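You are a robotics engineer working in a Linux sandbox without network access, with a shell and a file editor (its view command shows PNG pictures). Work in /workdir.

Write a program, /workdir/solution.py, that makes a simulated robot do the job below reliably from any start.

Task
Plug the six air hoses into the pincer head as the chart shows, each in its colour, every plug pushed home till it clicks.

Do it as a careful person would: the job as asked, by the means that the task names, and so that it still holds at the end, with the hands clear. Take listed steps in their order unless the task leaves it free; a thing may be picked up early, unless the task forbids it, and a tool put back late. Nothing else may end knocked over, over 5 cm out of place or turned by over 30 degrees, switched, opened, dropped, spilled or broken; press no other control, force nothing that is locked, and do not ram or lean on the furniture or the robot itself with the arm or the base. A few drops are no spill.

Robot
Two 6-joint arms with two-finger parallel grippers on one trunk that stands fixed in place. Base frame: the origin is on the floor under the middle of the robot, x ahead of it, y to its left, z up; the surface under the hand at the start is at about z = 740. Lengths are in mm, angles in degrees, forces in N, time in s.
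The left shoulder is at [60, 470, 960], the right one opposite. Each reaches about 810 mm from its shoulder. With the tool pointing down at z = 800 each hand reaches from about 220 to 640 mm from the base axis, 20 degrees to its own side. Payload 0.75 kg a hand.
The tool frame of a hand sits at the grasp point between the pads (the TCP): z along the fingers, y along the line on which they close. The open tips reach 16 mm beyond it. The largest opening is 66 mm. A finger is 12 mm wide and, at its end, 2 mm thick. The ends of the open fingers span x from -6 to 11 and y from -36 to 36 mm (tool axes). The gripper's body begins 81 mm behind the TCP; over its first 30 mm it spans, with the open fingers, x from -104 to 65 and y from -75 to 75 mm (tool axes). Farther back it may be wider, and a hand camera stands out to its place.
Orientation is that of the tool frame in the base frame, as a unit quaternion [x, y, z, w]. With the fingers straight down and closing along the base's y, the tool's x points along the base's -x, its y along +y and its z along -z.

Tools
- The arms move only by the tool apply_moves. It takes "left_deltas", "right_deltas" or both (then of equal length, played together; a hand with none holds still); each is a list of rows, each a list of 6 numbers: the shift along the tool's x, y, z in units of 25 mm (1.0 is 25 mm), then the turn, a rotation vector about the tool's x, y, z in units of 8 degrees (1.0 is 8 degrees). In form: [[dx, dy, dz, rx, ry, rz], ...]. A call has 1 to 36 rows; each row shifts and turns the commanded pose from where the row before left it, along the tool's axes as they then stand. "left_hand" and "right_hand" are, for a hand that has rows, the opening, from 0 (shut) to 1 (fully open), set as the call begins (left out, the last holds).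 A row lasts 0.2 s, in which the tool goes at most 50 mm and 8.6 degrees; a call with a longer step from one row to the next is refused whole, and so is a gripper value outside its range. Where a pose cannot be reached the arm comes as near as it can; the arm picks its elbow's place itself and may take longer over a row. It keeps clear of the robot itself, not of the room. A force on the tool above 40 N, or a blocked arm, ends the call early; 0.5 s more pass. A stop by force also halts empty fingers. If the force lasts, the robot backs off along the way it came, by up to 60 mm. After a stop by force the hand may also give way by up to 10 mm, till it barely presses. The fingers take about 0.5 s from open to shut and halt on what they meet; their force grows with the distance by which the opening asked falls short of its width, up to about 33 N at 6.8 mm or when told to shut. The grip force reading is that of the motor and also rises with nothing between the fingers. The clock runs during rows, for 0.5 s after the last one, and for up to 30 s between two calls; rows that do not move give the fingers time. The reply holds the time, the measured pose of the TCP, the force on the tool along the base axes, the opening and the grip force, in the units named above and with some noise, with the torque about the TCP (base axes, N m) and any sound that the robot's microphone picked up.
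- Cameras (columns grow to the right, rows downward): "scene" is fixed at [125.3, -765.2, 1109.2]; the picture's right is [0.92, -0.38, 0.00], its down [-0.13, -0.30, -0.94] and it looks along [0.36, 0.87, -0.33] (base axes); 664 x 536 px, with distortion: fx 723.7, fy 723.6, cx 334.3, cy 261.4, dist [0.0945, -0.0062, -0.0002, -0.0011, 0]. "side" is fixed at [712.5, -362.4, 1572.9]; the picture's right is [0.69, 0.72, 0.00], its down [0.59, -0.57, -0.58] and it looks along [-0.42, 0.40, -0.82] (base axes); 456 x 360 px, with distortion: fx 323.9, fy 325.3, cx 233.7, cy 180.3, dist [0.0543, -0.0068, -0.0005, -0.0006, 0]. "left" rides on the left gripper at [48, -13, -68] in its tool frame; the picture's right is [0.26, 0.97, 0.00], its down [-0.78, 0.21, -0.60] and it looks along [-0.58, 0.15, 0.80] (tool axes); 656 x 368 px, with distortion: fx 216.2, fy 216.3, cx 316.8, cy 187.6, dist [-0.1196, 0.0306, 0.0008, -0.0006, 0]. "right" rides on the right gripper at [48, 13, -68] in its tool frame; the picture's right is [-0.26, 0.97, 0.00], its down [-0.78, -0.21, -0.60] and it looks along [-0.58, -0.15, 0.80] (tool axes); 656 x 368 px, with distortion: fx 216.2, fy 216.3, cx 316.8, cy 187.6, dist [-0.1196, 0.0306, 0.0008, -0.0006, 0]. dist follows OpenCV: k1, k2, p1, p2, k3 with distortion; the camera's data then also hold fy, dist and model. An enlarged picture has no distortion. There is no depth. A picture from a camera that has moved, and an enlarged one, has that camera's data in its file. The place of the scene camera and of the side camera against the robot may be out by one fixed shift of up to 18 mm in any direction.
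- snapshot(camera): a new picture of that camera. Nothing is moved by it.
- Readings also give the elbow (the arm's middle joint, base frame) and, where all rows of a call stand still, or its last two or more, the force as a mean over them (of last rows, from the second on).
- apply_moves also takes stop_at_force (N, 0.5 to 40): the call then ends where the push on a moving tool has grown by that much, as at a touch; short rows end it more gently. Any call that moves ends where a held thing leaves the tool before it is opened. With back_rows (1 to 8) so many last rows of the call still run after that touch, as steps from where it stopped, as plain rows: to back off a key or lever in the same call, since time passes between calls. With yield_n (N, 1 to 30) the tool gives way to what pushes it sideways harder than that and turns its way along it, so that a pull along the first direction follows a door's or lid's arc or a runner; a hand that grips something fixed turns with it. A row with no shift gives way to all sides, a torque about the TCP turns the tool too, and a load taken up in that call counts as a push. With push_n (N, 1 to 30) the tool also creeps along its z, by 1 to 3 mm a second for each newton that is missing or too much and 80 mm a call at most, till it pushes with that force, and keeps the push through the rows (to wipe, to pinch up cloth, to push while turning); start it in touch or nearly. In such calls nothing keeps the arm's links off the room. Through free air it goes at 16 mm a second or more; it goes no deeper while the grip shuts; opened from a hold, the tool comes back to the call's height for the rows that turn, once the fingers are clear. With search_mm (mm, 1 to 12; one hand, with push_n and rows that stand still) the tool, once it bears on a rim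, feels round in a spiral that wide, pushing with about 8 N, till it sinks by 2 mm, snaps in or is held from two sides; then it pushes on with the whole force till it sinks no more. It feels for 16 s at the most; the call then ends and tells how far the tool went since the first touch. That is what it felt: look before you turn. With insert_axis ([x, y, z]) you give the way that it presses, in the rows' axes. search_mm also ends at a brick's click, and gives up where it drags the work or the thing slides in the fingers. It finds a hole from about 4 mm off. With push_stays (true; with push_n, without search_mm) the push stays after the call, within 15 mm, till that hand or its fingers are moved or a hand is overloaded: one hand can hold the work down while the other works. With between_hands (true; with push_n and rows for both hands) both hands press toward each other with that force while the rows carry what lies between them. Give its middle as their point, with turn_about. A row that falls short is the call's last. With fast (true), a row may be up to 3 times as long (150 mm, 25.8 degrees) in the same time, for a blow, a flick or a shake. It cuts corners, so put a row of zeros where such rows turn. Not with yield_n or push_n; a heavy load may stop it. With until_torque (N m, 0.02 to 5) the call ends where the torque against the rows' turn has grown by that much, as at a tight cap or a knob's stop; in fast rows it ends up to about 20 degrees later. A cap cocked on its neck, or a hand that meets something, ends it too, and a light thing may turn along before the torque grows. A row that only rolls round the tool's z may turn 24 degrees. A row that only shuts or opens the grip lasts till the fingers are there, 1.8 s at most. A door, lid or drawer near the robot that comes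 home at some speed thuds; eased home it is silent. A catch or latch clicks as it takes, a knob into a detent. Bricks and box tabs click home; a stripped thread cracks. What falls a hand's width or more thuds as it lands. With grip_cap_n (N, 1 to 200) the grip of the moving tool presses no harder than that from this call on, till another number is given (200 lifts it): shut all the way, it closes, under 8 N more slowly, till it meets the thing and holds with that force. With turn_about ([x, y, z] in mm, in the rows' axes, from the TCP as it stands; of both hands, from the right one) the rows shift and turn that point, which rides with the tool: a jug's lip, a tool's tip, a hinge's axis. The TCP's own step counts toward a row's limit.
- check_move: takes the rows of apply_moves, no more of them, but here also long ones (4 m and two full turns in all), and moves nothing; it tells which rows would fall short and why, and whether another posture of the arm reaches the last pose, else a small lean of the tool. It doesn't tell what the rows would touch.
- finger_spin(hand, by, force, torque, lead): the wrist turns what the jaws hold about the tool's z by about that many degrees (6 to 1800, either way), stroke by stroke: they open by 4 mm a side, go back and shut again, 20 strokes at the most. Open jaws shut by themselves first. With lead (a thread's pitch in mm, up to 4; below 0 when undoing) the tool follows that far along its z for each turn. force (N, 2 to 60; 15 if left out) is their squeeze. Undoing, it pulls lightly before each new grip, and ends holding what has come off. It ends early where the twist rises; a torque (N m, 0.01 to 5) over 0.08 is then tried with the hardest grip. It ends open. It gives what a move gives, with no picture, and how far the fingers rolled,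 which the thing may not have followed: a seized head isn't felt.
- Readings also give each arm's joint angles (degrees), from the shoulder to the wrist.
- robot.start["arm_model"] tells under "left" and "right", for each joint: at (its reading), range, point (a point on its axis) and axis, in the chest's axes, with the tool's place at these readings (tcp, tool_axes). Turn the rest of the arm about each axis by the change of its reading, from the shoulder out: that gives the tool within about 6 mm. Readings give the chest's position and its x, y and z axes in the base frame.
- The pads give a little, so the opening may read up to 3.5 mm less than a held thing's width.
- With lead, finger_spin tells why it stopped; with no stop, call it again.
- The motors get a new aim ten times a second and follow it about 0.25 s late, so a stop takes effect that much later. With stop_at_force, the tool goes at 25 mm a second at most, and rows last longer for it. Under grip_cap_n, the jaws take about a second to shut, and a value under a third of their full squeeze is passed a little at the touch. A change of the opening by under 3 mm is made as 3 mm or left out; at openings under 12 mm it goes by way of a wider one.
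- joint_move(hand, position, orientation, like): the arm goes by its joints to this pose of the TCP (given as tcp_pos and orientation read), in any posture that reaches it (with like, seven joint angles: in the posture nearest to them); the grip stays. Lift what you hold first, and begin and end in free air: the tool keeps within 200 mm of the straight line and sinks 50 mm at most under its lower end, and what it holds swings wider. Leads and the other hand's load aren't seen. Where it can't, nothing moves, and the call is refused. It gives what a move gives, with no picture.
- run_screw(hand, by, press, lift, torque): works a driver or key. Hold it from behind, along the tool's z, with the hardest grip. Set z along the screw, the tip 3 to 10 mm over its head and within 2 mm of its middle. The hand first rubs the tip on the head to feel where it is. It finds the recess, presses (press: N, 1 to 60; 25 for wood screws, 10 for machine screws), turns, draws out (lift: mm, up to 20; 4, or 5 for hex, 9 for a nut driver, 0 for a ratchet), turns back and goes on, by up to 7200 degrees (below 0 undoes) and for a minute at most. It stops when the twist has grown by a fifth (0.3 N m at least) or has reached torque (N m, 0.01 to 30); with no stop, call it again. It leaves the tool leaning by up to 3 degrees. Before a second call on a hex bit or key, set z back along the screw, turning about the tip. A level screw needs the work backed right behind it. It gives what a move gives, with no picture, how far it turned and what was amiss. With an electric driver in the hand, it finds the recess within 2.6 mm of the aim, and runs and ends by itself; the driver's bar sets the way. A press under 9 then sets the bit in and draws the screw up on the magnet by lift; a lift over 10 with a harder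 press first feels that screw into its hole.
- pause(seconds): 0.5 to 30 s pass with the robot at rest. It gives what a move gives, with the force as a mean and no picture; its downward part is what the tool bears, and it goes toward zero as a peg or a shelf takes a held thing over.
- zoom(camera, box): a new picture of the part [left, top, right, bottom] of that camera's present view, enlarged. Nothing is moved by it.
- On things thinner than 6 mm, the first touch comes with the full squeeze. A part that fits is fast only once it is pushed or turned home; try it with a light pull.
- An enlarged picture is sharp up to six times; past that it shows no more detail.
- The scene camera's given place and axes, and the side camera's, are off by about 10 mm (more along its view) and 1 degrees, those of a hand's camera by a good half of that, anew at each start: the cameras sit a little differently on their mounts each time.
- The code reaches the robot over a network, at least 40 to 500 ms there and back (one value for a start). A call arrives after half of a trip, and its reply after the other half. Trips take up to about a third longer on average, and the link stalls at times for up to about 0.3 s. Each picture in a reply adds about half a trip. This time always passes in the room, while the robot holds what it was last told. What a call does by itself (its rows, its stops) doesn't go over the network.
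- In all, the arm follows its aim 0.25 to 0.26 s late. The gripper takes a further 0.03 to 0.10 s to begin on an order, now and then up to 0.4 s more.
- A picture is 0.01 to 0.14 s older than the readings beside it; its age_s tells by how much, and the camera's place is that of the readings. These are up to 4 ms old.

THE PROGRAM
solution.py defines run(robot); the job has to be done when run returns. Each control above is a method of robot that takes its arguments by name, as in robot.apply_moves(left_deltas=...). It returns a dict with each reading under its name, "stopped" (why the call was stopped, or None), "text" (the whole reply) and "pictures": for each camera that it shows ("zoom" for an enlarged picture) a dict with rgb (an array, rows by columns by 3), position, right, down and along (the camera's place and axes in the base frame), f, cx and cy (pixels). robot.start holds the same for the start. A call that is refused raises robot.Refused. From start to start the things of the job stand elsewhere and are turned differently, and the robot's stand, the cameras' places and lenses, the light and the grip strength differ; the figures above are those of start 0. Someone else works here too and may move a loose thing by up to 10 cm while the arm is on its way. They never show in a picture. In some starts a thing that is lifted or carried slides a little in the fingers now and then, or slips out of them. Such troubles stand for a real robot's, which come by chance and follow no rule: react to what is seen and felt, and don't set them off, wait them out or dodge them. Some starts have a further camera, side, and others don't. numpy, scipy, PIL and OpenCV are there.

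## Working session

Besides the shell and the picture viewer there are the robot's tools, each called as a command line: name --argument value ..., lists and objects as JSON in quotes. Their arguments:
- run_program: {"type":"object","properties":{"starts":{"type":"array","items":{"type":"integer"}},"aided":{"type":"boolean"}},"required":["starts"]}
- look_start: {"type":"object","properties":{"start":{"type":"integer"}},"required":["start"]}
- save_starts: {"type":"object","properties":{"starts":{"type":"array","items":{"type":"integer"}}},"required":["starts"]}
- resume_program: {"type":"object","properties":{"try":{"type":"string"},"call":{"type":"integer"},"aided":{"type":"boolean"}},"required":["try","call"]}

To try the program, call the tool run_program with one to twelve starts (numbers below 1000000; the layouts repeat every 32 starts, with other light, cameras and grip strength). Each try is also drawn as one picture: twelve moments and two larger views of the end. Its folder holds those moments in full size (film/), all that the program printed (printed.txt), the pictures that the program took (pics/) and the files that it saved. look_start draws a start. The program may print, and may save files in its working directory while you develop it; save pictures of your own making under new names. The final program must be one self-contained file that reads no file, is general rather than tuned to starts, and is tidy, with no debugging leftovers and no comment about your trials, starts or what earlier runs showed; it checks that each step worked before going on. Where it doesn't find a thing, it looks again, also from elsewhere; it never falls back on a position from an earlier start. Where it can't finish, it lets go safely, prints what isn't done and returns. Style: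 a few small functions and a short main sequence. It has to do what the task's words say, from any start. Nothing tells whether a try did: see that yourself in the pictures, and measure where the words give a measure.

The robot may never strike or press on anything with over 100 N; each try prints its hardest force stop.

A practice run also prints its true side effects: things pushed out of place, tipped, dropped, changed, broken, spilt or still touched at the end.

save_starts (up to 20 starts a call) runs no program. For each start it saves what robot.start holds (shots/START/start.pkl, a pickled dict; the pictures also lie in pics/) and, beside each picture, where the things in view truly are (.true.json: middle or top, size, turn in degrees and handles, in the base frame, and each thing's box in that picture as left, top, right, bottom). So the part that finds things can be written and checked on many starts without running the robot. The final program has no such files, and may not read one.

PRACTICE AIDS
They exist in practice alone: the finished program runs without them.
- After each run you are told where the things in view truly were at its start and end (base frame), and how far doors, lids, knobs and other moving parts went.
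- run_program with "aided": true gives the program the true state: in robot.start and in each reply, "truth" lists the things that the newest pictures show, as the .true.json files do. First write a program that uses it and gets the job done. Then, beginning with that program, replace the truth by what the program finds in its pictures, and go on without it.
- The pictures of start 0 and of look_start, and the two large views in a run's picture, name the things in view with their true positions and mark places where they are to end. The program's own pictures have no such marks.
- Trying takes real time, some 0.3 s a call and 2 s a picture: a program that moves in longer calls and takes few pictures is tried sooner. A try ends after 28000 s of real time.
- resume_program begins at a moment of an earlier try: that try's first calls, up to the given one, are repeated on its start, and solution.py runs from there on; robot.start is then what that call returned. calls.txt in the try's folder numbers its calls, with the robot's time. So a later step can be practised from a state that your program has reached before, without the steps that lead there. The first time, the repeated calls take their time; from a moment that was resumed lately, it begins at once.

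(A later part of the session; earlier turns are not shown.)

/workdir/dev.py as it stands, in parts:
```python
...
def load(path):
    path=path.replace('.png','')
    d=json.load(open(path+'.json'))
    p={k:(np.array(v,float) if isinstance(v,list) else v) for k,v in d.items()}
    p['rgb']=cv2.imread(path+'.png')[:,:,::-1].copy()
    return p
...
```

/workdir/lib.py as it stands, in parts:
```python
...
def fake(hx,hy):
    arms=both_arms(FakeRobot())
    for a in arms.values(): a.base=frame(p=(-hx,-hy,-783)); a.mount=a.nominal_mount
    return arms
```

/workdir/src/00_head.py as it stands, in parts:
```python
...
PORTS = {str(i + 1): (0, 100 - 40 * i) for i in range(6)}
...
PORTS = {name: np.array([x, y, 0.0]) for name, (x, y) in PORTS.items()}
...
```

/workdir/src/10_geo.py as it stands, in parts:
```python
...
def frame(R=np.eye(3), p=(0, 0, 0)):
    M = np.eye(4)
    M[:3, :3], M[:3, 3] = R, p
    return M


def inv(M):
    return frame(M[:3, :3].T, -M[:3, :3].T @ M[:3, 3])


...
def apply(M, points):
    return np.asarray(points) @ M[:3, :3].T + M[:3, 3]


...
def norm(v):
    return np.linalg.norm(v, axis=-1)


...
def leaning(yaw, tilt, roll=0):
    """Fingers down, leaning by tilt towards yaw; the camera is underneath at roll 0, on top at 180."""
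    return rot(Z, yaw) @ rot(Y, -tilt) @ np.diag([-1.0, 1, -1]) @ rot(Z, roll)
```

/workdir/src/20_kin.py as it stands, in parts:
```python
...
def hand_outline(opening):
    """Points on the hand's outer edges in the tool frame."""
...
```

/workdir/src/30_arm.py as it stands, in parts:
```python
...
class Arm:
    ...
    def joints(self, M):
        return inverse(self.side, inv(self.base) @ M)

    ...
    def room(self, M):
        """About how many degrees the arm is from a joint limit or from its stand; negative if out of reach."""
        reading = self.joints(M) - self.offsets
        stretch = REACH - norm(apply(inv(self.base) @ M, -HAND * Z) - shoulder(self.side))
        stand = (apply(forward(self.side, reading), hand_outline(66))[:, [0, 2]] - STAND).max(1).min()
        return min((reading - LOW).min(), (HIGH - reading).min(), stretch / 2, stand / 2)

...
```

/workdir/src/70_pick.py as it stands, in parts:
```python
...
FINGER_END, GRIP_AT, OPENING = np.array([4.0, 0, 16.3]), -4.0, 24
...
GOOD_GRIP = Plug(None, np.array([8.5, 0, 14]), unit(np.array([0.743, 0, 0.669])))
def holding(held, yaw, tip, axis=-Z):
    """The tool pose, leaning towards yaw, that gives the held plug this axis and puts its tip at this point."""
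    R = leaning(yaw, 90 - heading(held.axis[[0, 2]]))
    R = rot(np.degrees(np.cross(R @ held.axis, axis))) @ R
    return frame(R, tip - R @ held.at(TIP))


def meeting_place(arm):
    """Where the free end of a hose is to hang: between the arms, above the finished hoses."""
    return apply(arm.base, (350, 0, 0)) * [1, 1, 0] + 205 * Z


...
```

```bash
cd /workdir; cat devrun.py lib.py e_full.py mk.sh lg.sh cn.sh truth.py; ls runs | tail -20
```

```text
FIXED = {}


def dump(arms, name='st.pkl', extra=None):
    pickle.dump(({s: (a.base, a.offsets, a.mount, a.nominal_mount, {k: a.lens[k] for k in ('rgb', 'f', 'cx', 'cy', 'position', 'right', 'down', 'along')}, a.gaps) for s, a in arms.items()}, FIXED, extra), open(name, 'wb'))


def restore(robot, name):
    st, fixed, extra = pickle.load(open(name, 'rb')); FIXED.update(fixed)
    robot.start['pictures'] = {s: v[4] for s, v in st.items()}
    arms = both_arms(robot)
    for s, a in arms.items(): a.base, a.offsets, a.mount, a.nominal_mount, _, a.gaps = st[s]; a.read(robot.start)
    return arms if extra is None else (arms, extra)


def fresh(robot):
    FIXED.update({k: {n: v[n] for n in ('rgb', 'f', 'cx', 'cy', 'position', 'right', 'down', 'along')} for k, v in robot.start['pictures'].items() if k in ('side', 'scene')})
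    return both_arms(robot)


def peek(arm, c, half=200, cam=None):
    cam = cam or ('side' if 'side' in FIXED else 'scene'); c = apply(inv(arm.base), np.array(c, float))
    sc = FIXED[cam]; u = View(sc, None, camera_pose(sc)).project(c); k = half * sc['f'] / norm(c - sc['position']); h, w = sc['rgb'].shape[:2]
    return arm.robot.zoom(camera=cam, box=[max(0, int(u[0] - k)), max(0, int(u[1] - .8 * k)), min(w, int(u[0] + k)), min(h, int(u[1] + .8 * k))])


def plain(x):
    if isinstance(x, Plug): return dict(colour=x.colour, centre=x.centre, axis=x.axis, score=x.score)
    return [plain(y) for y in x] if isinstance(x, (list, tuple)) else x


def unplain(x):
    if isinstance(x, dict): return Plug(**x)
    return [unplain(y) for y in x] if isinstance(x, (list, tuple)) else x


def keep(view, tag, *extra):
    with open('views.pks', 'ab') as f: pickle.dump((tag, cv2.imencode('.jpg', view.rgb[:, :, ::-1], [1, 97, cv2.IMWRITE_JPEG_SAMPLING_FACTOR, cv2.IMWRITE_JPEG_SAMPLING_FACTOR_444])[1], view.f, view.centre, view.pose, plain(extra)), f)
    return view


def views(path):
    out = []
    if path.endswith('pkl'):
        return [(tag, View(dict(rgb=cv2.imdecode(png, 1), f=f, cx=c[0], cy=c[1]), None, pose), extra) for tag, png, f, c, pose, extra in pickle.load(open(path, 'rb'))]
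    with open(sorted(glob.glob('/workdir/runs/' + path + '*/views.pks'), key=len)[0], 'rb') as file:
        while file.peek(1):
            tag, png, f, c, pose, extra = pickle.load(file)
            out.append((tag, View(dict(rgb=cv2.imdecode(png, 1)[:, :, ::-1].copy(), f=f, cx=c[0], cy=c[1]), None, pose), unplain(extra)))
    return out


def draw(view, c, d=None, im=None, col=(0, 255, 0)):
    if d is None: c, d = c.centre, c.axis
    im = view.rgb.copy() if im is None else im
    for u in view.project(on_plug(view.eye, c, d, plug_edges())): cv2.circle(im, tuple((u * 16).astype(int)), 14, col, -1, 16, 4)
    return im
import glob,os
exec(''.join(open(f).read() for f in sorted(glob.glob('/workdir/src/[0-8]*.py'))).replace("open('log.txt', 'a')","open('/dev/null','w')")+open('/workdir/devrun.py').read())
from dev import load,save


class FakeRobot:
    def __init__(s,n=0): s.start=pickle.load(open(f'/workdir/shots/{n}/start.pkl','rb'))
def fake(hx,hy):
    arms=both_arms(FakeRobot())
    for a in arms.values(): a.base=frame(p=(-hx,-hy,-783)); a.mount=a.nominal_mount
    return arms


def run(robot):
    arms = fresh(robot)
    set_up(arms)
    dump(arms)
    for hose in work_order(arms):
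        log('HOSE', hose, arms['left'].reply['time_s'])
        done = connect(arms, *hose)
        print(hose[0], done, end='; ')
        if not done: break
        park(*arms.values())
        peek(arms['left'], [50, 0, 30], 170)
#!/bin/bash
# dev build: library + helpers + experiment
cd /workdir; cat src/[0-8]*.py devrun.py ${1:-e.py} > solution.py; python3 -m py_compile solution.py
#!/bin/bash
# compact log
grep -v '^   [lr] \|  press\|^route\|^plugs\|^sight' runs/$1/log.txt | cut -c1-${2:-150}
#!/bin/bash
# calls near a robot time: cn.sh run time [span]
python3 - "$@" <<'P'
import sys,re
run,t=sys.argv[1],float(sys.argv[2]); span=float(sys.argv[3]) if len(sys.argv)>3 else 2
for l in open(f'/workdir/runs/{run}/calls.txt'):
    m=re.search(r'(\d+\.\d+)',l)
    if m and abs(float(m.group(1))-t)<=span: print(l.strip()[:100])
P
import json,glob,numpy as np
def things(n):
    o={}
    for f in glob.glob(f'/workdir/shots/{n}/pics/*.true.json'):
        for t in json.load(open(f))['things']: o[tuple(t['centre'])]=t
    return list(o.values())
def plugs(n):
    th=things(n); hs=[t for t in th if 'air' in t['name']]; o=[]
    for t in th:
        if 'plug' in t['name']:
            c=np.array(t['centre']); y=np.radians(t['yaw']); d=np.array([np.sin(y),-np.cos(y),0])
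            hh=min(hs,key=lambda h:np.linalg.norm(np.array(h['centre'])-c)); side='left' if hh['centre'][1]>c[1] else 'right'
            if (d[1]>0)!=(side=='right'): d=-d
            o.append((side,t['name'].split()[0],c,d))
    return o
021_start6
022_start6
023_start6
024_start6
025_start6
026_start6
027_start6
028_start6
029_start6
030_start0
030_start1
030_start18
030_start21
030_start28
030_start3
030_start6
030_start9
031_start9
032_start28
033_start6
```

View /workdir/start0/pics/000_side.png

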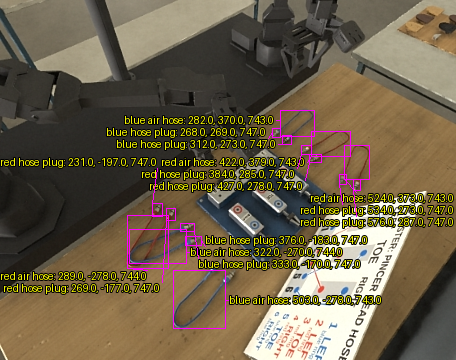

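```bash
cd /workdir; ls runs/030_start6 runs/030_start6/film; ./lg.sh 030_start6 130 | head -90; cat show.py mont.py pk.py dev.py
```

```text
runs/030_start6:
calls.txt
film
film.png
log.txt
pics
printed.txt
solution.py
st.pkl
views.pks

runs/030_start6/film:
00_0s.png
01_44s.png
02_96s.png
03_146s.png
04_219s.png
05_318s.png
06_445s.png
07_626s.png
08_874s.png
09_1028s.png
10_1210s.png
11_1405s.png
cal left 15 [340.6 -53.8 781.9] [ 9.4  5.7  1.  -0.1  0.1  1.2 -0.2  0.  -0.3  1.2 -0.9 -1.3  1.6 -1.6 -7.6  0.1 -0.2  0.1] res 0.
cal right 16 [337.4 -46.  778.9] [12.5 -2.2  4.1  0.3 -0.1  0.5 -0.1  0.   0.2  1.8 -1.3 -0.7 -2.3 -1.3  8.4 -0.3 -0.1 -0.2] res 0
HOSE ('3', 'TOE red', 'left') 204.7
near red[171.3 198.  -36.2]h-125p0s0.49 (42, 16, 180)
near red[173.7 196.8 -36.2]h-114p3s0.52
shut [ 5.6  2.6 19.7] [7.4 0.  6.7]
hanging [ 13.8  49.9 205. ] [red[  4.5  62.9 205.6]h-137p-85s0.58, red[  4.5  62.9 205.6]h-137p-86s0.58]
shut [11.  -1.3 13.8] [7.5 0.  6.7]
PORT TOE red right 90 4
held [10.4 -0.3 12.7] tip [25.9 -0.4 26.9] ang 42.5 -0.3 [0.5, 0.51, 0.51]
above [0.3 0.2 2.5]
started [ 0.1  0.2 -7.5]
HOME TOE red
PORT 3 left -20 14
held [ 5.3 -0.3 19.4] tip [20.2 -0.5 34.1] ang 44.5 -0.5 [0.49, 0.49, 0.49]
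above [ 1.  -0.3  3.1]
started [-1.9  0.3 -7. ]
HOME 3
HOSE ('5', 'TOE blue', 'right') 385.6
near blue[ 188.6 -203.8  -36.2]h102p0s0.58 (42, 0, 180)
near blue[ 188.5 -204.3  -35.8]h103p1s0.57
shut [ 8.3 -2.1 17.3] [ 7.4 -0.1  6.7]
hanging [  7.7  52.7 205. ] [blue[ 14.   37.7 210.5]h61p-87s0.27, blue[ 60.3  88.9 169.6]h-32p-49s0.23, blue[ 21.5  41.9 151.5]h12
TROUBLE the hose's free end was not seen
hanging [  7.7  52.7 205. ] [blue[ 10.1  41.7 207.5]h94p-87s0.45, blue[ 25.6  80.9 155.3]h89p-60s0.16]
shut [ 9.   0.8 13.7] [7.5 0.  6.7]
PORT TOE blue left -90 33
held [ 7.4  0.3 12. ] tip [23.4  0.4 25.7] ang 40.7 0.4 [0.46, 0.47, 0.47]
above [-0.1 -0.5  3.7]
started [ 0.4 -0.1 -7.6]
HOME TOE blue
PORT 5 right 90 14
held [ 8.8  0.  17.3] tip [24.5  0.2 31.2] ang 41.5 0.4 [0.43, 0.45, 0.45]
above [-0.1 -0.3  2.9]
started [-0.2 -0.7 -7. ]
HOME 5
HOSE ('2', 'LEFT red', 'right') 610.9
near red[ -40.7 -188.2  -36.2]h78p0s0.49 (42, 0, 180)
near red[ -40.1 -188.8  -36.2]h78p0s0.55
shut [ 7.   0.5 16.5] [7.4 0.  6.7]
hanging [  7.7  52.7 205. ] [red[ 11.9  56.  204.7]h94p-88s0.41, red[ 49.4 119.4 189.3]h-172p-66s0.19, red[ 65.7 115.9 165.3]h63p-
TROUBLE the fingers missed the plug
hanging [  7.7  52.7 205. ] [red[  7.6 129.8 212.5]h-114p-80s0.20, red[  7.3  42.3 198.2]h103p-84s0.50, red[ 10.1 123.9 198.9]h101
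shut [ 8.8  0.  13.4] [7.5 0.1 6.6]
PORT LEFT red left -90 12
held [ 7.1  0.3 11.3] tip [22.7  0.5 25.3] ang 41.8 0.6 [0.44, 0.47, 0.47]
above [ 0.2 -0.7  2.9]
started [ 0.3 -0.2 -7.6]
HOME LEFT red
PORT 2 right 0 74
held [ 7.4  0.1 16.5] tip [22.9  0.6 30.7] ang 42.3 1.3 [0.54, 0.56, 0.56]
above [0.3 0.3 2.5]
started [ 0.1  0.3 -7.1]
HOME 2
HOSE ('4', 'RIGHT red', 'left') 842.6
near red[ 81.8 257.3 -36.2]h-97p0s0.40 (42, 0, 180)
near red[ 81.1 257.5 -36.2]h-98p1s0.52
shut [ 6.7  0.7 17.2] [ 7.4 -0.   6.7]
hanging [ 13.8  49.9 205. ] [red[  6.2  56.9 208.9]h-126p-86s0.60, red[ 24.2 -31.6 191.1]h156p-69s0.16, red[ 37.5   1.  183.3]h-14
shut [ 8.8  1.  13.2] [7.4 0.  6.7]
PORT RIGHT red right 90 19
held [ 8.6  0.  13.8] tip [24.6 -0.1 27.4] ang 40.2 -0.4 [0.45, 0.49, 0.49]
above [-0.9  0.1  2.5]
started [ 0.   0.4 -8.1]
HOME RIGHT red
PORT 4 left 0 127
held [ 7.9 -0.1 16.9] tip [23.2  0.4 31.2] ang 43.2 1.3 [0.42, 0.42, 0.42]
above [-0.5  1.3  1.7]
started [-0.   0.3 -7.6]
HOME 4
HOSE ('1', 'LEFT blue', 'right') 1040.0
near blue[  88.6 -261.5  -36.2]h92p0s0.54 (42, 0, 180)
near blue[  88.9 -261.6  -35.9]h93p0s0.60
shut [ 8.9 -2.2 17.9] [7.5 0.  6.7]
hanging [  7.7  52.7 205. ] [blue[ 14.5  44.1 202.2]h101p-84s0.57, blue[ 21.6  85.3 151.7]h76p-68s0.19, blue[ 14.5  78.9 190.7]h16
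shut [10.8 -0.9 13.3] [ 7.5 -0.   6.6]
PORT LEFT blue left -100 30
held [10.5  0.3 12.5] tip [25.8  0.1 26.9] ang 43.4 -0.4 [0.49, 0.51, 0.51]
above [0.4 0.2 3.7]
started [-0.2 -0.2 -6.8]
HOME LEFT blue
PORT 1 right 0 80
held [ 8.9  0.3 18. ] tip [24.2  0.9 32.4] ang 43.2 1.5 [0.43, 0.43, 0.44]
above [ 0.6 -0.3  2.9]
started [-0.1  0.5 -6.7]
HOME 1
HOSE ('6', 'RIGHT blue', 'left') 1226.6
near blue[-18.4 239.8 -36.2]h-115p0s0.37 (42, 0, 180)
near blue[-18.2 240.  -35.3]h-115p1s0.55
shut [ 7.2 -0.4 16.3] [ 7.4 -0.1  6.7]
import sys,glob
from mont import mont
d=sorted(glob.glob('runs/*'))[-1] if sys.argv[1]=='-' else glob.glob('runs/'+sys.argv[1]+'*')[0]
f=[x for x in sorted(glob.glob(d+'/pics/*.png')) if '/000_' not in x]
f=eval('f['+sys.argv[2]+']') if len(sys.argv)>2 else f
cols=int(sys.argv[3]) if len(sys.argv)>3 else 4
mont(f,cols,'v/a.png',min(1,3/cols),[x.split('/')[-1][:3] for x in f]); print(d,len(f))
import sys, cv2, numpy as np
def mont(files, cols, out, scale=1.0, labels=None):
    ims=[cv2.imread(f) if isinstance(f,str) else f for f in files]
    h=max(i.shape[0] for i in ims); w=max(i.shape[1] for i in ims)
    rows=(len(ims)+cols-1)//cols
    M=np.zeros((rows*h,cols*w,3),np.uint8)
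    for k,i in enumerate(ims):
        i=i.copy()
        if labels: cv2.putText(i,str(labels[k]),(5,20),0,0.7,(0,255,255),2)
        M[k//cols*h:k//cols*h+i.shape[0],k%cols*w:k%cols*w+i.shape[1]]=i
    if scale!=1: M=cv2.resize(M,None,fx=scale,fy=scale,interpolation=cv2.INTER_AREA if scale<1 else cv2.INTER_CUBIC)
    cv2.imwrite(out,M)
import sys,glob,json,cv2,numpy as np
from mont import mont
# fixed-camera pictures (peeks) of runs: pk.py cols run:slice ...
fs=[]
for a in sys.argv[2:]:
    r,sl=(a.split('@')+[':'])[:2]
    f=[x for x in sorted(glob.glob('runs/'+r+'/pics/*.png'),key=lambda x:int(x.split('/')[-1].split('_')[0])) if '/000_' not in x]
    fixed=[np.array(json.load(open(x))['position']) for x in glob.glob('runs/'+r+'/pics/000_s*.json')]
    f=[x for x in f if min(np.linalg.norm(np.array(json.load(open(x[:-3]+'json'))['position'])-p) for p in fixed)<1]
    print(r,[x.split('/')[-1][:4] for x in f]); g=eval('f['+sl+']') if ':' in sl else [f[int(i)] for i in sl.split(',')]
    fs+=g
cols=int(sys.argv[1]); W=1600//cols
ims=[cv2.imread(x) for x in fs]; ims=[cv2.resize(i,(W,int(W*i.shape[0]/i.shape[1])),interpolation=cv2.INTER_AREA) for i in ims]
mont(ims,cols,'v/a.png',1,[x.split('/')[1][9:]+' '+x.split('/')[-1][:4] for x in fs])
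import json, cv2, numpy as np
def load(path):
    path=path.replace('.png','')
    d=json.load(open(path+'.json'))
    p={k:(np.array(v,float) if isinstance(v,list) else v) for k,v in d.items()}
    p['rgb']=cv2.imread(path+'.png')[:,:,::-1].copy()
    return p
def save(name,rgb,s=1):
    im=np.clip(rgb,0,255).astype(np.uint8)
    if im.ndim==3: im=im[:,:,::-1]
    if s!=1: im=cv2.resize(im,None,fx=s,fy=s,interpolation=cv2.INTER_CUBIC)
    cv2.imwrite(name,im)
```

View /workdir/runs/030_start6/film.png

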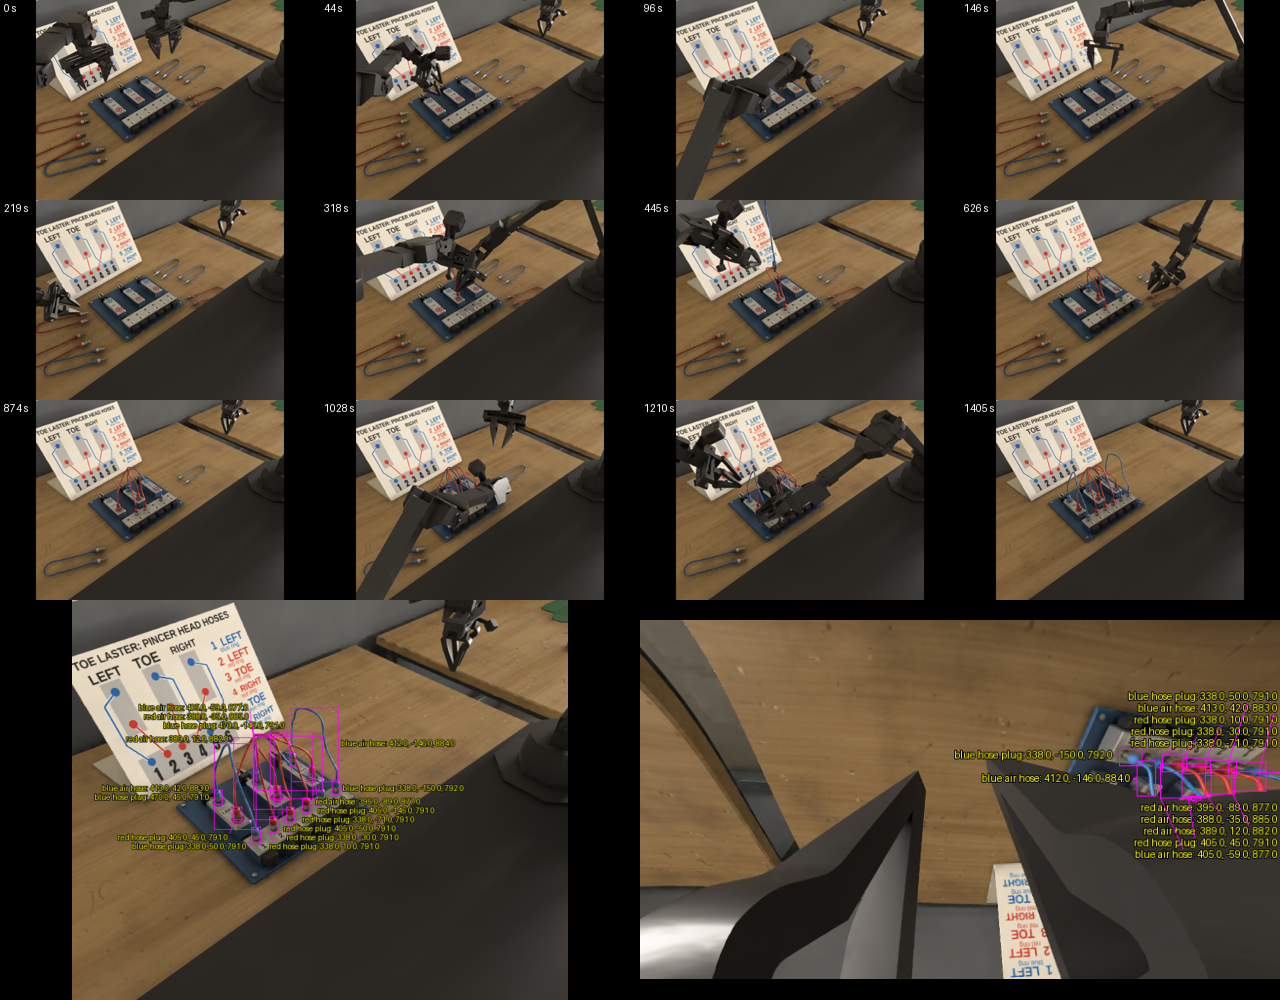

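```bash
cd /workdir; cat pairs.py; cat runs/030_start6/printed.txt | head -30; python3 -c "
import pickle,numpy as np
np.set_printoptions(suppress=True,precision=0)
h=pickle.load(open('heads.pkl','rb')); print(type(h)); print({k:np.round(np.ravel(v)[:3]).tolist() for k,v in (h.items() if isinstance(h,dict) else enumerate(h))})"; nproc
```

```text
from lib import *
import sys
V=[x for x in views(sorted(glob.glob('runs/*/views.pkl'))[-1]) if x[0][-1] in 'oe' and len(x[2])==3 and np.shape(x[2][0])==(4,4)]
hole=PORTS['TOE red']
ims=[]
for tag,v,e in V:
    M,c,d=e; im=draw(v,apply(M,c),M[:3,:3]@d)
    for u in v.project(hole+3.6*np.array([rot(Z,a)@X for a in range(0,360,30)])): cv2.circle(im,tuple((u*16).astype(int)),12,(255,255,0),-1,16,4)
    u=v.project(hole+9*Z).astype(int); u=np.clip(u,[110,110],[656-110,im.shape[0]-110])
    ims.append(cv2.resize(im[u[1]-110:u[1]+110,u[0]-110:u[0]+110],None,fx=1.2,fy=1.2,interpolation=cv2.INTER_CUBIC)[::-1,::-1,::-1])
from mont import mont
mont(ims,6,'v/a.png',1,[t for t,_,_ in V])
3 True; hose 5: the hose's free end was not seen
5 True; hose 2: the fingers missed the plug
2 True; 4 True; 1 True; 6 True; <class 'dict'>
{0: [0, 344, 47], 1: [0, 438, 100], 2: [1.0, 342.0, -129.0], 3: [0, 338, -50], 4: [1.0, 384.0, 60.0], 5: [1.0, 435.0, 63.0], 6: [0, 338, -50], 7: [1.0, 339.0, 72.0], 8: [1.0, 396.0, 6.0], 9: [0, 438, -50], 10: [1.0, 357.0, -30.0], 11: [1.0, 381.0, -60.0], 12: [0.0, 351.0, 54.0], 13: [1.0, 387.0, 6.0], 14: [1.0, 411.0, -6.0], 15: [1.0, 321.0, -117.0], 16: [1.0, 354.0, 111.0], 17: [0, 420, -50], 18: [0, 400, 0], 19: [1.0, 393.0, -9.0], 20: [1.0, 336.0, 36.0], 21: [0, 371, -111], 22: [1.0, 429.0, 96.0], 23: [0.0, 357.0, 105.0], 24: [1.0, 408.0, 15.0], 25: [1.0, 387.0, -39.0], 26: [0.0, 408.0, -24.0], 27: [1.0, 390.0, -3.0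], 28: [0, 438, 100], 29: [1.0, 447.0, 33.0], 30: [1.0, 390.0, -57.0], 31: [1.0, 372.0, 84.0]}
2
```

```bash
cd /workdir; cat > t.py <<'E'
from lib import *
for hx,hy in ((338,-120),(440,105)):
    arms=fake(hx,hy); a=arms['right']; m=meeting_place(a); print('head',hx,hy,'meet',m)
    def show(n,M): print('  ',n,a.joints(M).round(),'room %.0f'%a.room(M))
    for h in (60,90,120): show('pick%d'%h,frame(leaning(h,42,180),(80,-200,-20)))
    for roll in (90,-90):
        for yaw in (45,70,85):
            show('low %d %d'%(yaw,roll),frame(leaning(yaw,10,roll),(m[0],-260,230)))
        for tilt in (60,85):
            show('low t%d %d'%(tilt,roll),frame(leaning(85,tilt,roll),(m[0],-260,230)))
        for yaw in (70,85):
          show('high %d %d'%(yaw,roll),frame(leaning(yaw,85,roll),(m[0],-260,530)))
          R=leaning(yaw,85,roll); show('hang %d %d'%(yaw,roll),frame(R,m+325*Z+50*(R@GOOD_GRIP.axis)*[1,1,0]))
        print('   axis',R@GOOD_GRIP.axis*10)
    show('down',frame(leaning(75,48,0),m+[-70,-110,20]))
    show('down',frame(leaning(75,48,0),m+[70,-110,20]))
E
python3 t.py
```

```text
head 338 -120 meet [ 12. 120. 205.]
   pick60 [  7.  28. 133. 104.  34.  28.] room 22
   pick90 [  3.  34. 118.  64.  48.  39.] room 34
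   pick120 [  5.  41. 101.  41.  66.  38.] room 27
   low 45 90 [ 14. -15. 116.   5.  71.  57.] room 50
   low 70 90 [ 12. -13. 114.   9.  74.  30.] room 47
   low 85 90 [ 11. -12. 113.  10.  77.  14.] room 44
   low t60 90 [-17.  -6. 126.  58.  84. -32.] room 37
   low t85 90 [-22.   6. 132.  74.  97. -49.] room 24
   high 70 90 [-24. -21.  97.  86.  95.  13.] room 26
   hang 70 90 [59.  6. 68. 30. 23. 61.] room 11
   high 85 90 [-22. -11.  89.  89. 107.  11.] room 14
   hang 85 90 [52.  8. 66. 60. 38. 33.] room 26
   axis [-6.8  7.3 -0.6]
   low 45 -90 [  14.  -15.  116.    5.   71. -123.] room 45
   low 70 -90 [  12.  -13.  114.    9.   74. -150.] room 18
   low 85 -90 [  11.  -12.  113.   10.   77. -166.] room 2
   low t60 -90 [-17.  -6. 126.  58.  84. 148.] room 20
   low t85 -90 [-22.   6. 132.  74.  97. 131.] room 24
   high 70 -90 [ -24.  -21.   97.   86.   95. -167.] room 1
   hang 70 -90 [  48.   11.   62.   46.   31. -134.] room 19
   high 85 -90 [ -22.  -11.   89.   89.  107. -169.] room -1
   hang 85 -90 [  44.   19.   50.   62.   48. -146.] room 13
   axis [ 8.   6.  -0.6]
   down [ 50. -10. 124.  44.  27. -58.] room 15
   down [ 34.   9. 101.  49.  41. -71.] room 29
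head 440 105 meet [ -90. -105.  205.]
   pick60 [33. 46. 89. 71. 18. 90.] room 6
   pick90 [28. 54. 72. 55. 46. 81.] room 14
   pick120 [26. 70. 38. 43. 79. 75.] room -2
   low 45 90 [48.  7. 91. -0. 72. 93.] room 49
   low 70 90 [45.  8. 90.  4. 73. 65.] room 48
   low 85 90 [44.  9. 89.  7. 75. 48.] room 46
   low t60 90 [ 27.  -2. 122.  74.  49. -15.] room 37
   low t85 90 [ 23.   7. 131. 108.  68. -50.] room 41
   high 70 90 [ 30. -18.  95.  68.  44.  25.] room 32
   hang 70 90 [59.  6. 68. 30. 23. 61.] room 11
   high 85 90 [ 23. -11.  88.  78.  64.  16.] room 52
   hang 85 90 [52.  8. 66. 60. 38. 33.] room 26
   axis [-6.8  7.3 -0.6]
   low 45 -90 [ 48.   7.  91.  -0.  72. -87.] room 49
   low 70 -90 [  45.    8.   90.    4.   73. -115.] room 48
   low 85 -90 [  44.    9.   89.    7.   75. -132.] room 36
   low t60 -90 [ 27.  -2. 122.  74.  49. 165.] room 3
   low t85 -90 [ 23.   7. 131. 108.  68. 130.] room 38
   high 70 -90 [  30.  -18.   95.   68.   44. -155.] room 13
   hang 70 -90 [  48.   11.   62.   46.   31. -134.] room 19
   high 85 -90 [  23.  -11.   88.   78.   64. -164.] room 4
   hang 85 -90 [  44.   19.   50.   62.   48. -146.] room 13
   axis [ 8.   6.  -0.6]
   down [ 50. -10. 124.  44.  27. -58.] room 15
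   down [ 34.   9. 101.  49.  41. -71.] room 29
```

```bash
cd /workdir; cat > t.py <<'E'
from lib import *
def hand_distance(M, names):
    pts=apply(M,hand_outline(OPENING)); pts=pts[apply(inv(M),pts)[:,2]<-20]
    if not names: return 99
    return min(norm(pts-PORTS[n]-np.clip(pts[:,2:],0,70)*Z).min() for n in names)
CH=[("3", "TOE red"), ("5", "TOE blue"), ("2", "LEFT red"), ("1", "LEFT blue"), ("4", "RIGHT red"), ("6", "RIGHT blue")]
print('yaw      ',*['%4d'%y for y in range(-20,131,10)])
for k,(n,r) in enumerate(CH):
    before=[p for h in CH[:k+1] for p in h]
    for port in (n,r):
        for s in (1,-1):
            print('%-8s'%port[:8],'r' if s>0 else 'l',*['%4.0f'%hand_distance(holding(GOOD_GRIP,y*s,PORTS[port]-13*Z),[p for p in before if p!=port]) for y in range(-20,131,10)])
for hx,hy in ((338,-120),(440,105),(440,-50),(390,0)):
    arms=fake(hx,hy); print(hx,hy)
    for port in '1246':
        for a in arms.values():
            print('%-8s'%port,a.side[0],*['%4.0f'%min(a.room(holding(GOOD_GRIP,y*a.sign,PORTS[port]+z*Z)) for z in (-80,0,130)) for y in range(-20,131,10)])
E
python3 t.py
```

```text
yaw        -20  -10    0   10   20   30   40   50   60   70   80   90  100  110  120  130
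3        r   81   80   78   73   69   64   59   54   49   42   32   23   16   17   14    6
3        l   69   73   78   80   81   79   75   70   65   60   55   51   45   36   26   18
TOE red  r   11   10   10    3    7   18   16   18   26   36   45   51   55   60   65   70
TOE red  l    7    3   10   10   11    9    6    6   14   17   16   23   32   42   49   54
5        r   22   33   43   55   62   66   71   76   81   86   86   81   77   72   63   50
5        l   62   55   43   33   22   18   18    5    6    5   13    1    4    5    1    5
TOE blue r    5    3    8    3   10    3   11   17   14   19   27   37   43   48   52   57
TOE blue l   10    3    8    3    5    3   11   13   14   19   27   37   43   48   52   57
2        r   27   22   17   13    8    3    6    1    7    2    6    2    4    2    1    1
2        l    8   13   17   22   27   32   37   41   44   33   23   17   19   11    1   10
LEFT red r   16    6    7    9   11    5   12    3    1    6    4    1   11    4   11    4
LEFT red l   11    9    7    6   16   17   20   28   39   49   57   61   66   71   76   81
1        r   27   22   17   13    8    3    6    2    6    2    6    1    6    2    6    2
1        l    8   13   17   22   27   32   37   41   46   48   47   42   32   23   16   16
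LEFT blu r   10    3    7    3   10    3    5    4   11    4   11    1    4    6   16    4
LEFT blu l   10    3    7    3   10    3   11   17   14   19   27   37   43   48   52   57
4        r    8   13   17   13    8    3    6    2    7    2    6    3    6    2    7    2
4        l    8   13   17   13    8    3    6    1    6    2    6    1    6    2    3    1
RIGHT re r   11    9    7    6   16   17   20   28   39   49   57   61   66   71   76   81
RIGHT re l   16    6    7    9   11    5   12    3    1    6    4    1   11    4   11    4
6        r    8   13   17   22   27   32   37   41   46   48   47   42   32   23   16   16
6        l   27   22   17   13    8    3    6    1    6    2    6    1    6    2    6    1
RIGHT bl r   10    3    7    3   10    3   11   17   14   19   27   37   43   48   52   57
RIGHT bl l   10    3    7    3   10    3    5    4   11    4   11    1    4    6   16    4
338 -120
1        l    1    1    2    1    2    6    8   -0  -11   -1    8   17   18   15   12    7
1        r    2    1    2    1    2    6    8    1   -9    3   10   19   21   19   16   12
2        l  -12   -2    2    1    2    6   10    0   -9   -4    5   14   14   11    7    1
2        r    2    1    2    1    2    6    5   -6   -7    4   14   21   24   22   19   15
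4        l  -45  -32  -19  -12   -3    3    6    4   -6   -7    3    6    3   -2  -12  -18
4        r    2    1    2    1    2   -2   -7  -12   -7   -1    5   13   19   23   23   21
6        l  -84  -71  -58  -45  -34  -23  -15  -12  -10   -9  -12  -12  -18  -27  -38  -50
6        r    2    1    2   -4   -9  -11  -12  -12  -10   -6   -1    6   11   15   18   19
440 105
1        l   24   23   16    8   -1   -8   -8   -0    8   16   23   24   22   19   16   12
1        r  -89  -76  -63  -51  -41  -32  -25  -20  -19  -20  -24  -31  -39  -50  -62  -75
2        l   21   24   24   16    7   -3  -11   -1    9   19   25   23   20   17   14   10
2        r  -71  -57  -45  -33  -22  -14  -12   -9   -7   -9  -12  -15  -24  -35  -47  -60
4        l   13   16   19   21   13    5   -2   -3    4   12   21   19   16   13    9    4
4        r  -34  -21  -12   -3    2    6    4   -6   -7    3    6    3   -3  -12  -19  -32
6        l   -1    5   10   13   16    8   -1  -10   -3    7   15   13   10    6   -0  -10
6        r   -4    3    8   12   14    9   -1  -11   -3    6   15   13    9    4   -2  -12
440 -50
1        l    8   12   15   18   15    6   -2   -7    1   10   18   17   14   10    6   -1
1        r  -18  -10   -1    5    8   11    1   -7   -5    3   11    8    4   -3  -12  -21
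2        l   -0    6   10   14   16    8   -2  -10   -2    7   16   14   11    6    1   -8
2        r   -6    2    7   11   14    9   -0  -10   -4    6   15   12    9    4   -3  -12
4        l  -27  -14   -7    0    5    8    2   -7   -7    3    8    5    0   -7  -14  -27
4        r   11   14   18   20   14    5   -2   -5    3   11   20   18   15   12    7    2
6        l  -64  -51  -38  -26  -16  -12   -6   -3   -3   -4   -8  -12  -18  -29  -42  -54
6        r   20   22   25   18   10   -1  -12   -1   10   18   25   23   20   17   13    9
390 0
1        l   17   20   21   20   17    8   -3  -10    1   12   19   24   22   19   16   13
1        r  -33  -20  -12   -2    3    7    7   -2  -12   -2    8    7    3   -2  -12  -20
2        l   12   16   19   20   18   10    3  -10    2    8   16   22   20   17   13    9
2        r  -14   -7    1    7   10   13    6   -4   -9    0    9   12    9    5   -1  -12
4        l   -3    4    9   13   16   13    4   -5   -7    2   11   16   13   10    5   -1
4        r    6   11   15   18   20   11    3   -4   -2    5   14   19   17   14   10    5
6        l  -33  -20  -12   -2    3    7    7   -2  -12   -2    8    7    3   -2  -12  -20
6        r   17   20   21   20   17    8   -3  -10    1   12   19   24   22   19   16   13
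```

```bash
cd /workdir; cat > t.py <<'E'
from lib import *
def crowding(M, names):
    pts=hand_outline(OPENING); pts=apply(M,pts[pts[:,2]<-20])
    return 100*sum(np.exp(-(norm((pts-PORTS[n])[:,:2])+0.4*(pts[:,2]-30)).min()/15) for n in names)
CH=[("3", "TOE red"), ("5", "TOE blue"), ("2", "LEFT red"), ("1", "LEFT blue"), ("4", "RIGHT red"), ("6", "RIGHT blue")]
print('yaw       ',*['%4d'%y for y in range(-20,131,10)])
for k,(n,r) in enumerate(CH):
    before=[p for h in CH[:k+1] for p in h]
    for port in (n,r):
        for s in (1,-1):
            print('%-8s'%port[:8],'r' if s>0 else 'l',*['%4.0f'%crowding(holding(GOOD_GRIP,y*s,PORTS[port]-13*Z),[p for p in before if p!=port]) for y in range(-20,131,10)])
E
python3 t.py
```

```text
yaw         -20  -10    0   10   20   30   40   50   60   70   80   90  100  110  120  130
3        r    0    0    0    0    1    1    1    2    2    3    4    7   17   17   30   57
3        l    1    0    0    0    0    0    0    1    1    1    2    2    3    4    6   13
TOE red  r   38   44   43   71   47   25   18   13    6    4    3    2    2    1    1    1
TOE red  l   47   71   43   44   38   48   55   57   30   17   17    7    4    3    2    2
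5        r    9    4    2    2    1    1    1    0    0    0    0    0    1    1    1    2
5        l    1    2    2    4    9   20   21   51   55   49   43   84   76   71  122   93
TOE blue r   78   98   66  101   62  101   67   35   25   17   10    6    4    3    2    1
TOE blue l   62  101   66   98   78   93   53   40   25   14    8    5    4    3    2    1
2        r   11   15   21   27   32   52   91  139   88  143  137  129  171  167  158  186
2        l   32   27   21   15   11    9    7    6    5    6    9   18   18   37   74   48
LEFT red r   30   64   88   66   63  123  102  173  165  161  122  171  101  142   75   91
LEFT red l   63   66   88   64   30   19   12    5    3    2    2    1    1    1    1    1
1        r   12   16   22   30   39   66   95  160  133  159  144  134  145  209  186  232
1        l   39   30   22   16   12    9    7    5    5    4    5    5    7   11   22   31
LEFT blu r   79  108  101  158  115  156  179  138  101  150   83  113   86   76   30   52
LEFT blu l  115  158  101  108   79   95   66   38   23   13    8    5    4    3    2    2
4        r   51   45   43   42   42   54   78  112   83  112  103  100  102  154  146  203
4        l   42   42   43   45   51   79  118  194  145  187  166  170  182  224  206  295
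RIGHT re r   79   74   92   65   31   19   12    5    3    2    2    1    1    1    1    1
RIGHT re l   31   65   92   74   79  129  119  201  194  191  143  182  121  153   80   93
6        r   41   31   23   16   12    9    7    5    5    4    5    6    7   11   22   31
6        l   12   16   23   31   41   73  114  192  144  193  187  185  189  245  198  265
RIGHT bl r  117  158  102  109   79   95   66   38   23   13    8    5    4    3    2    2
RIGHT bl l   79  109  102  158  117  162  185  145  105  153   88  117   89   77   31   52
```

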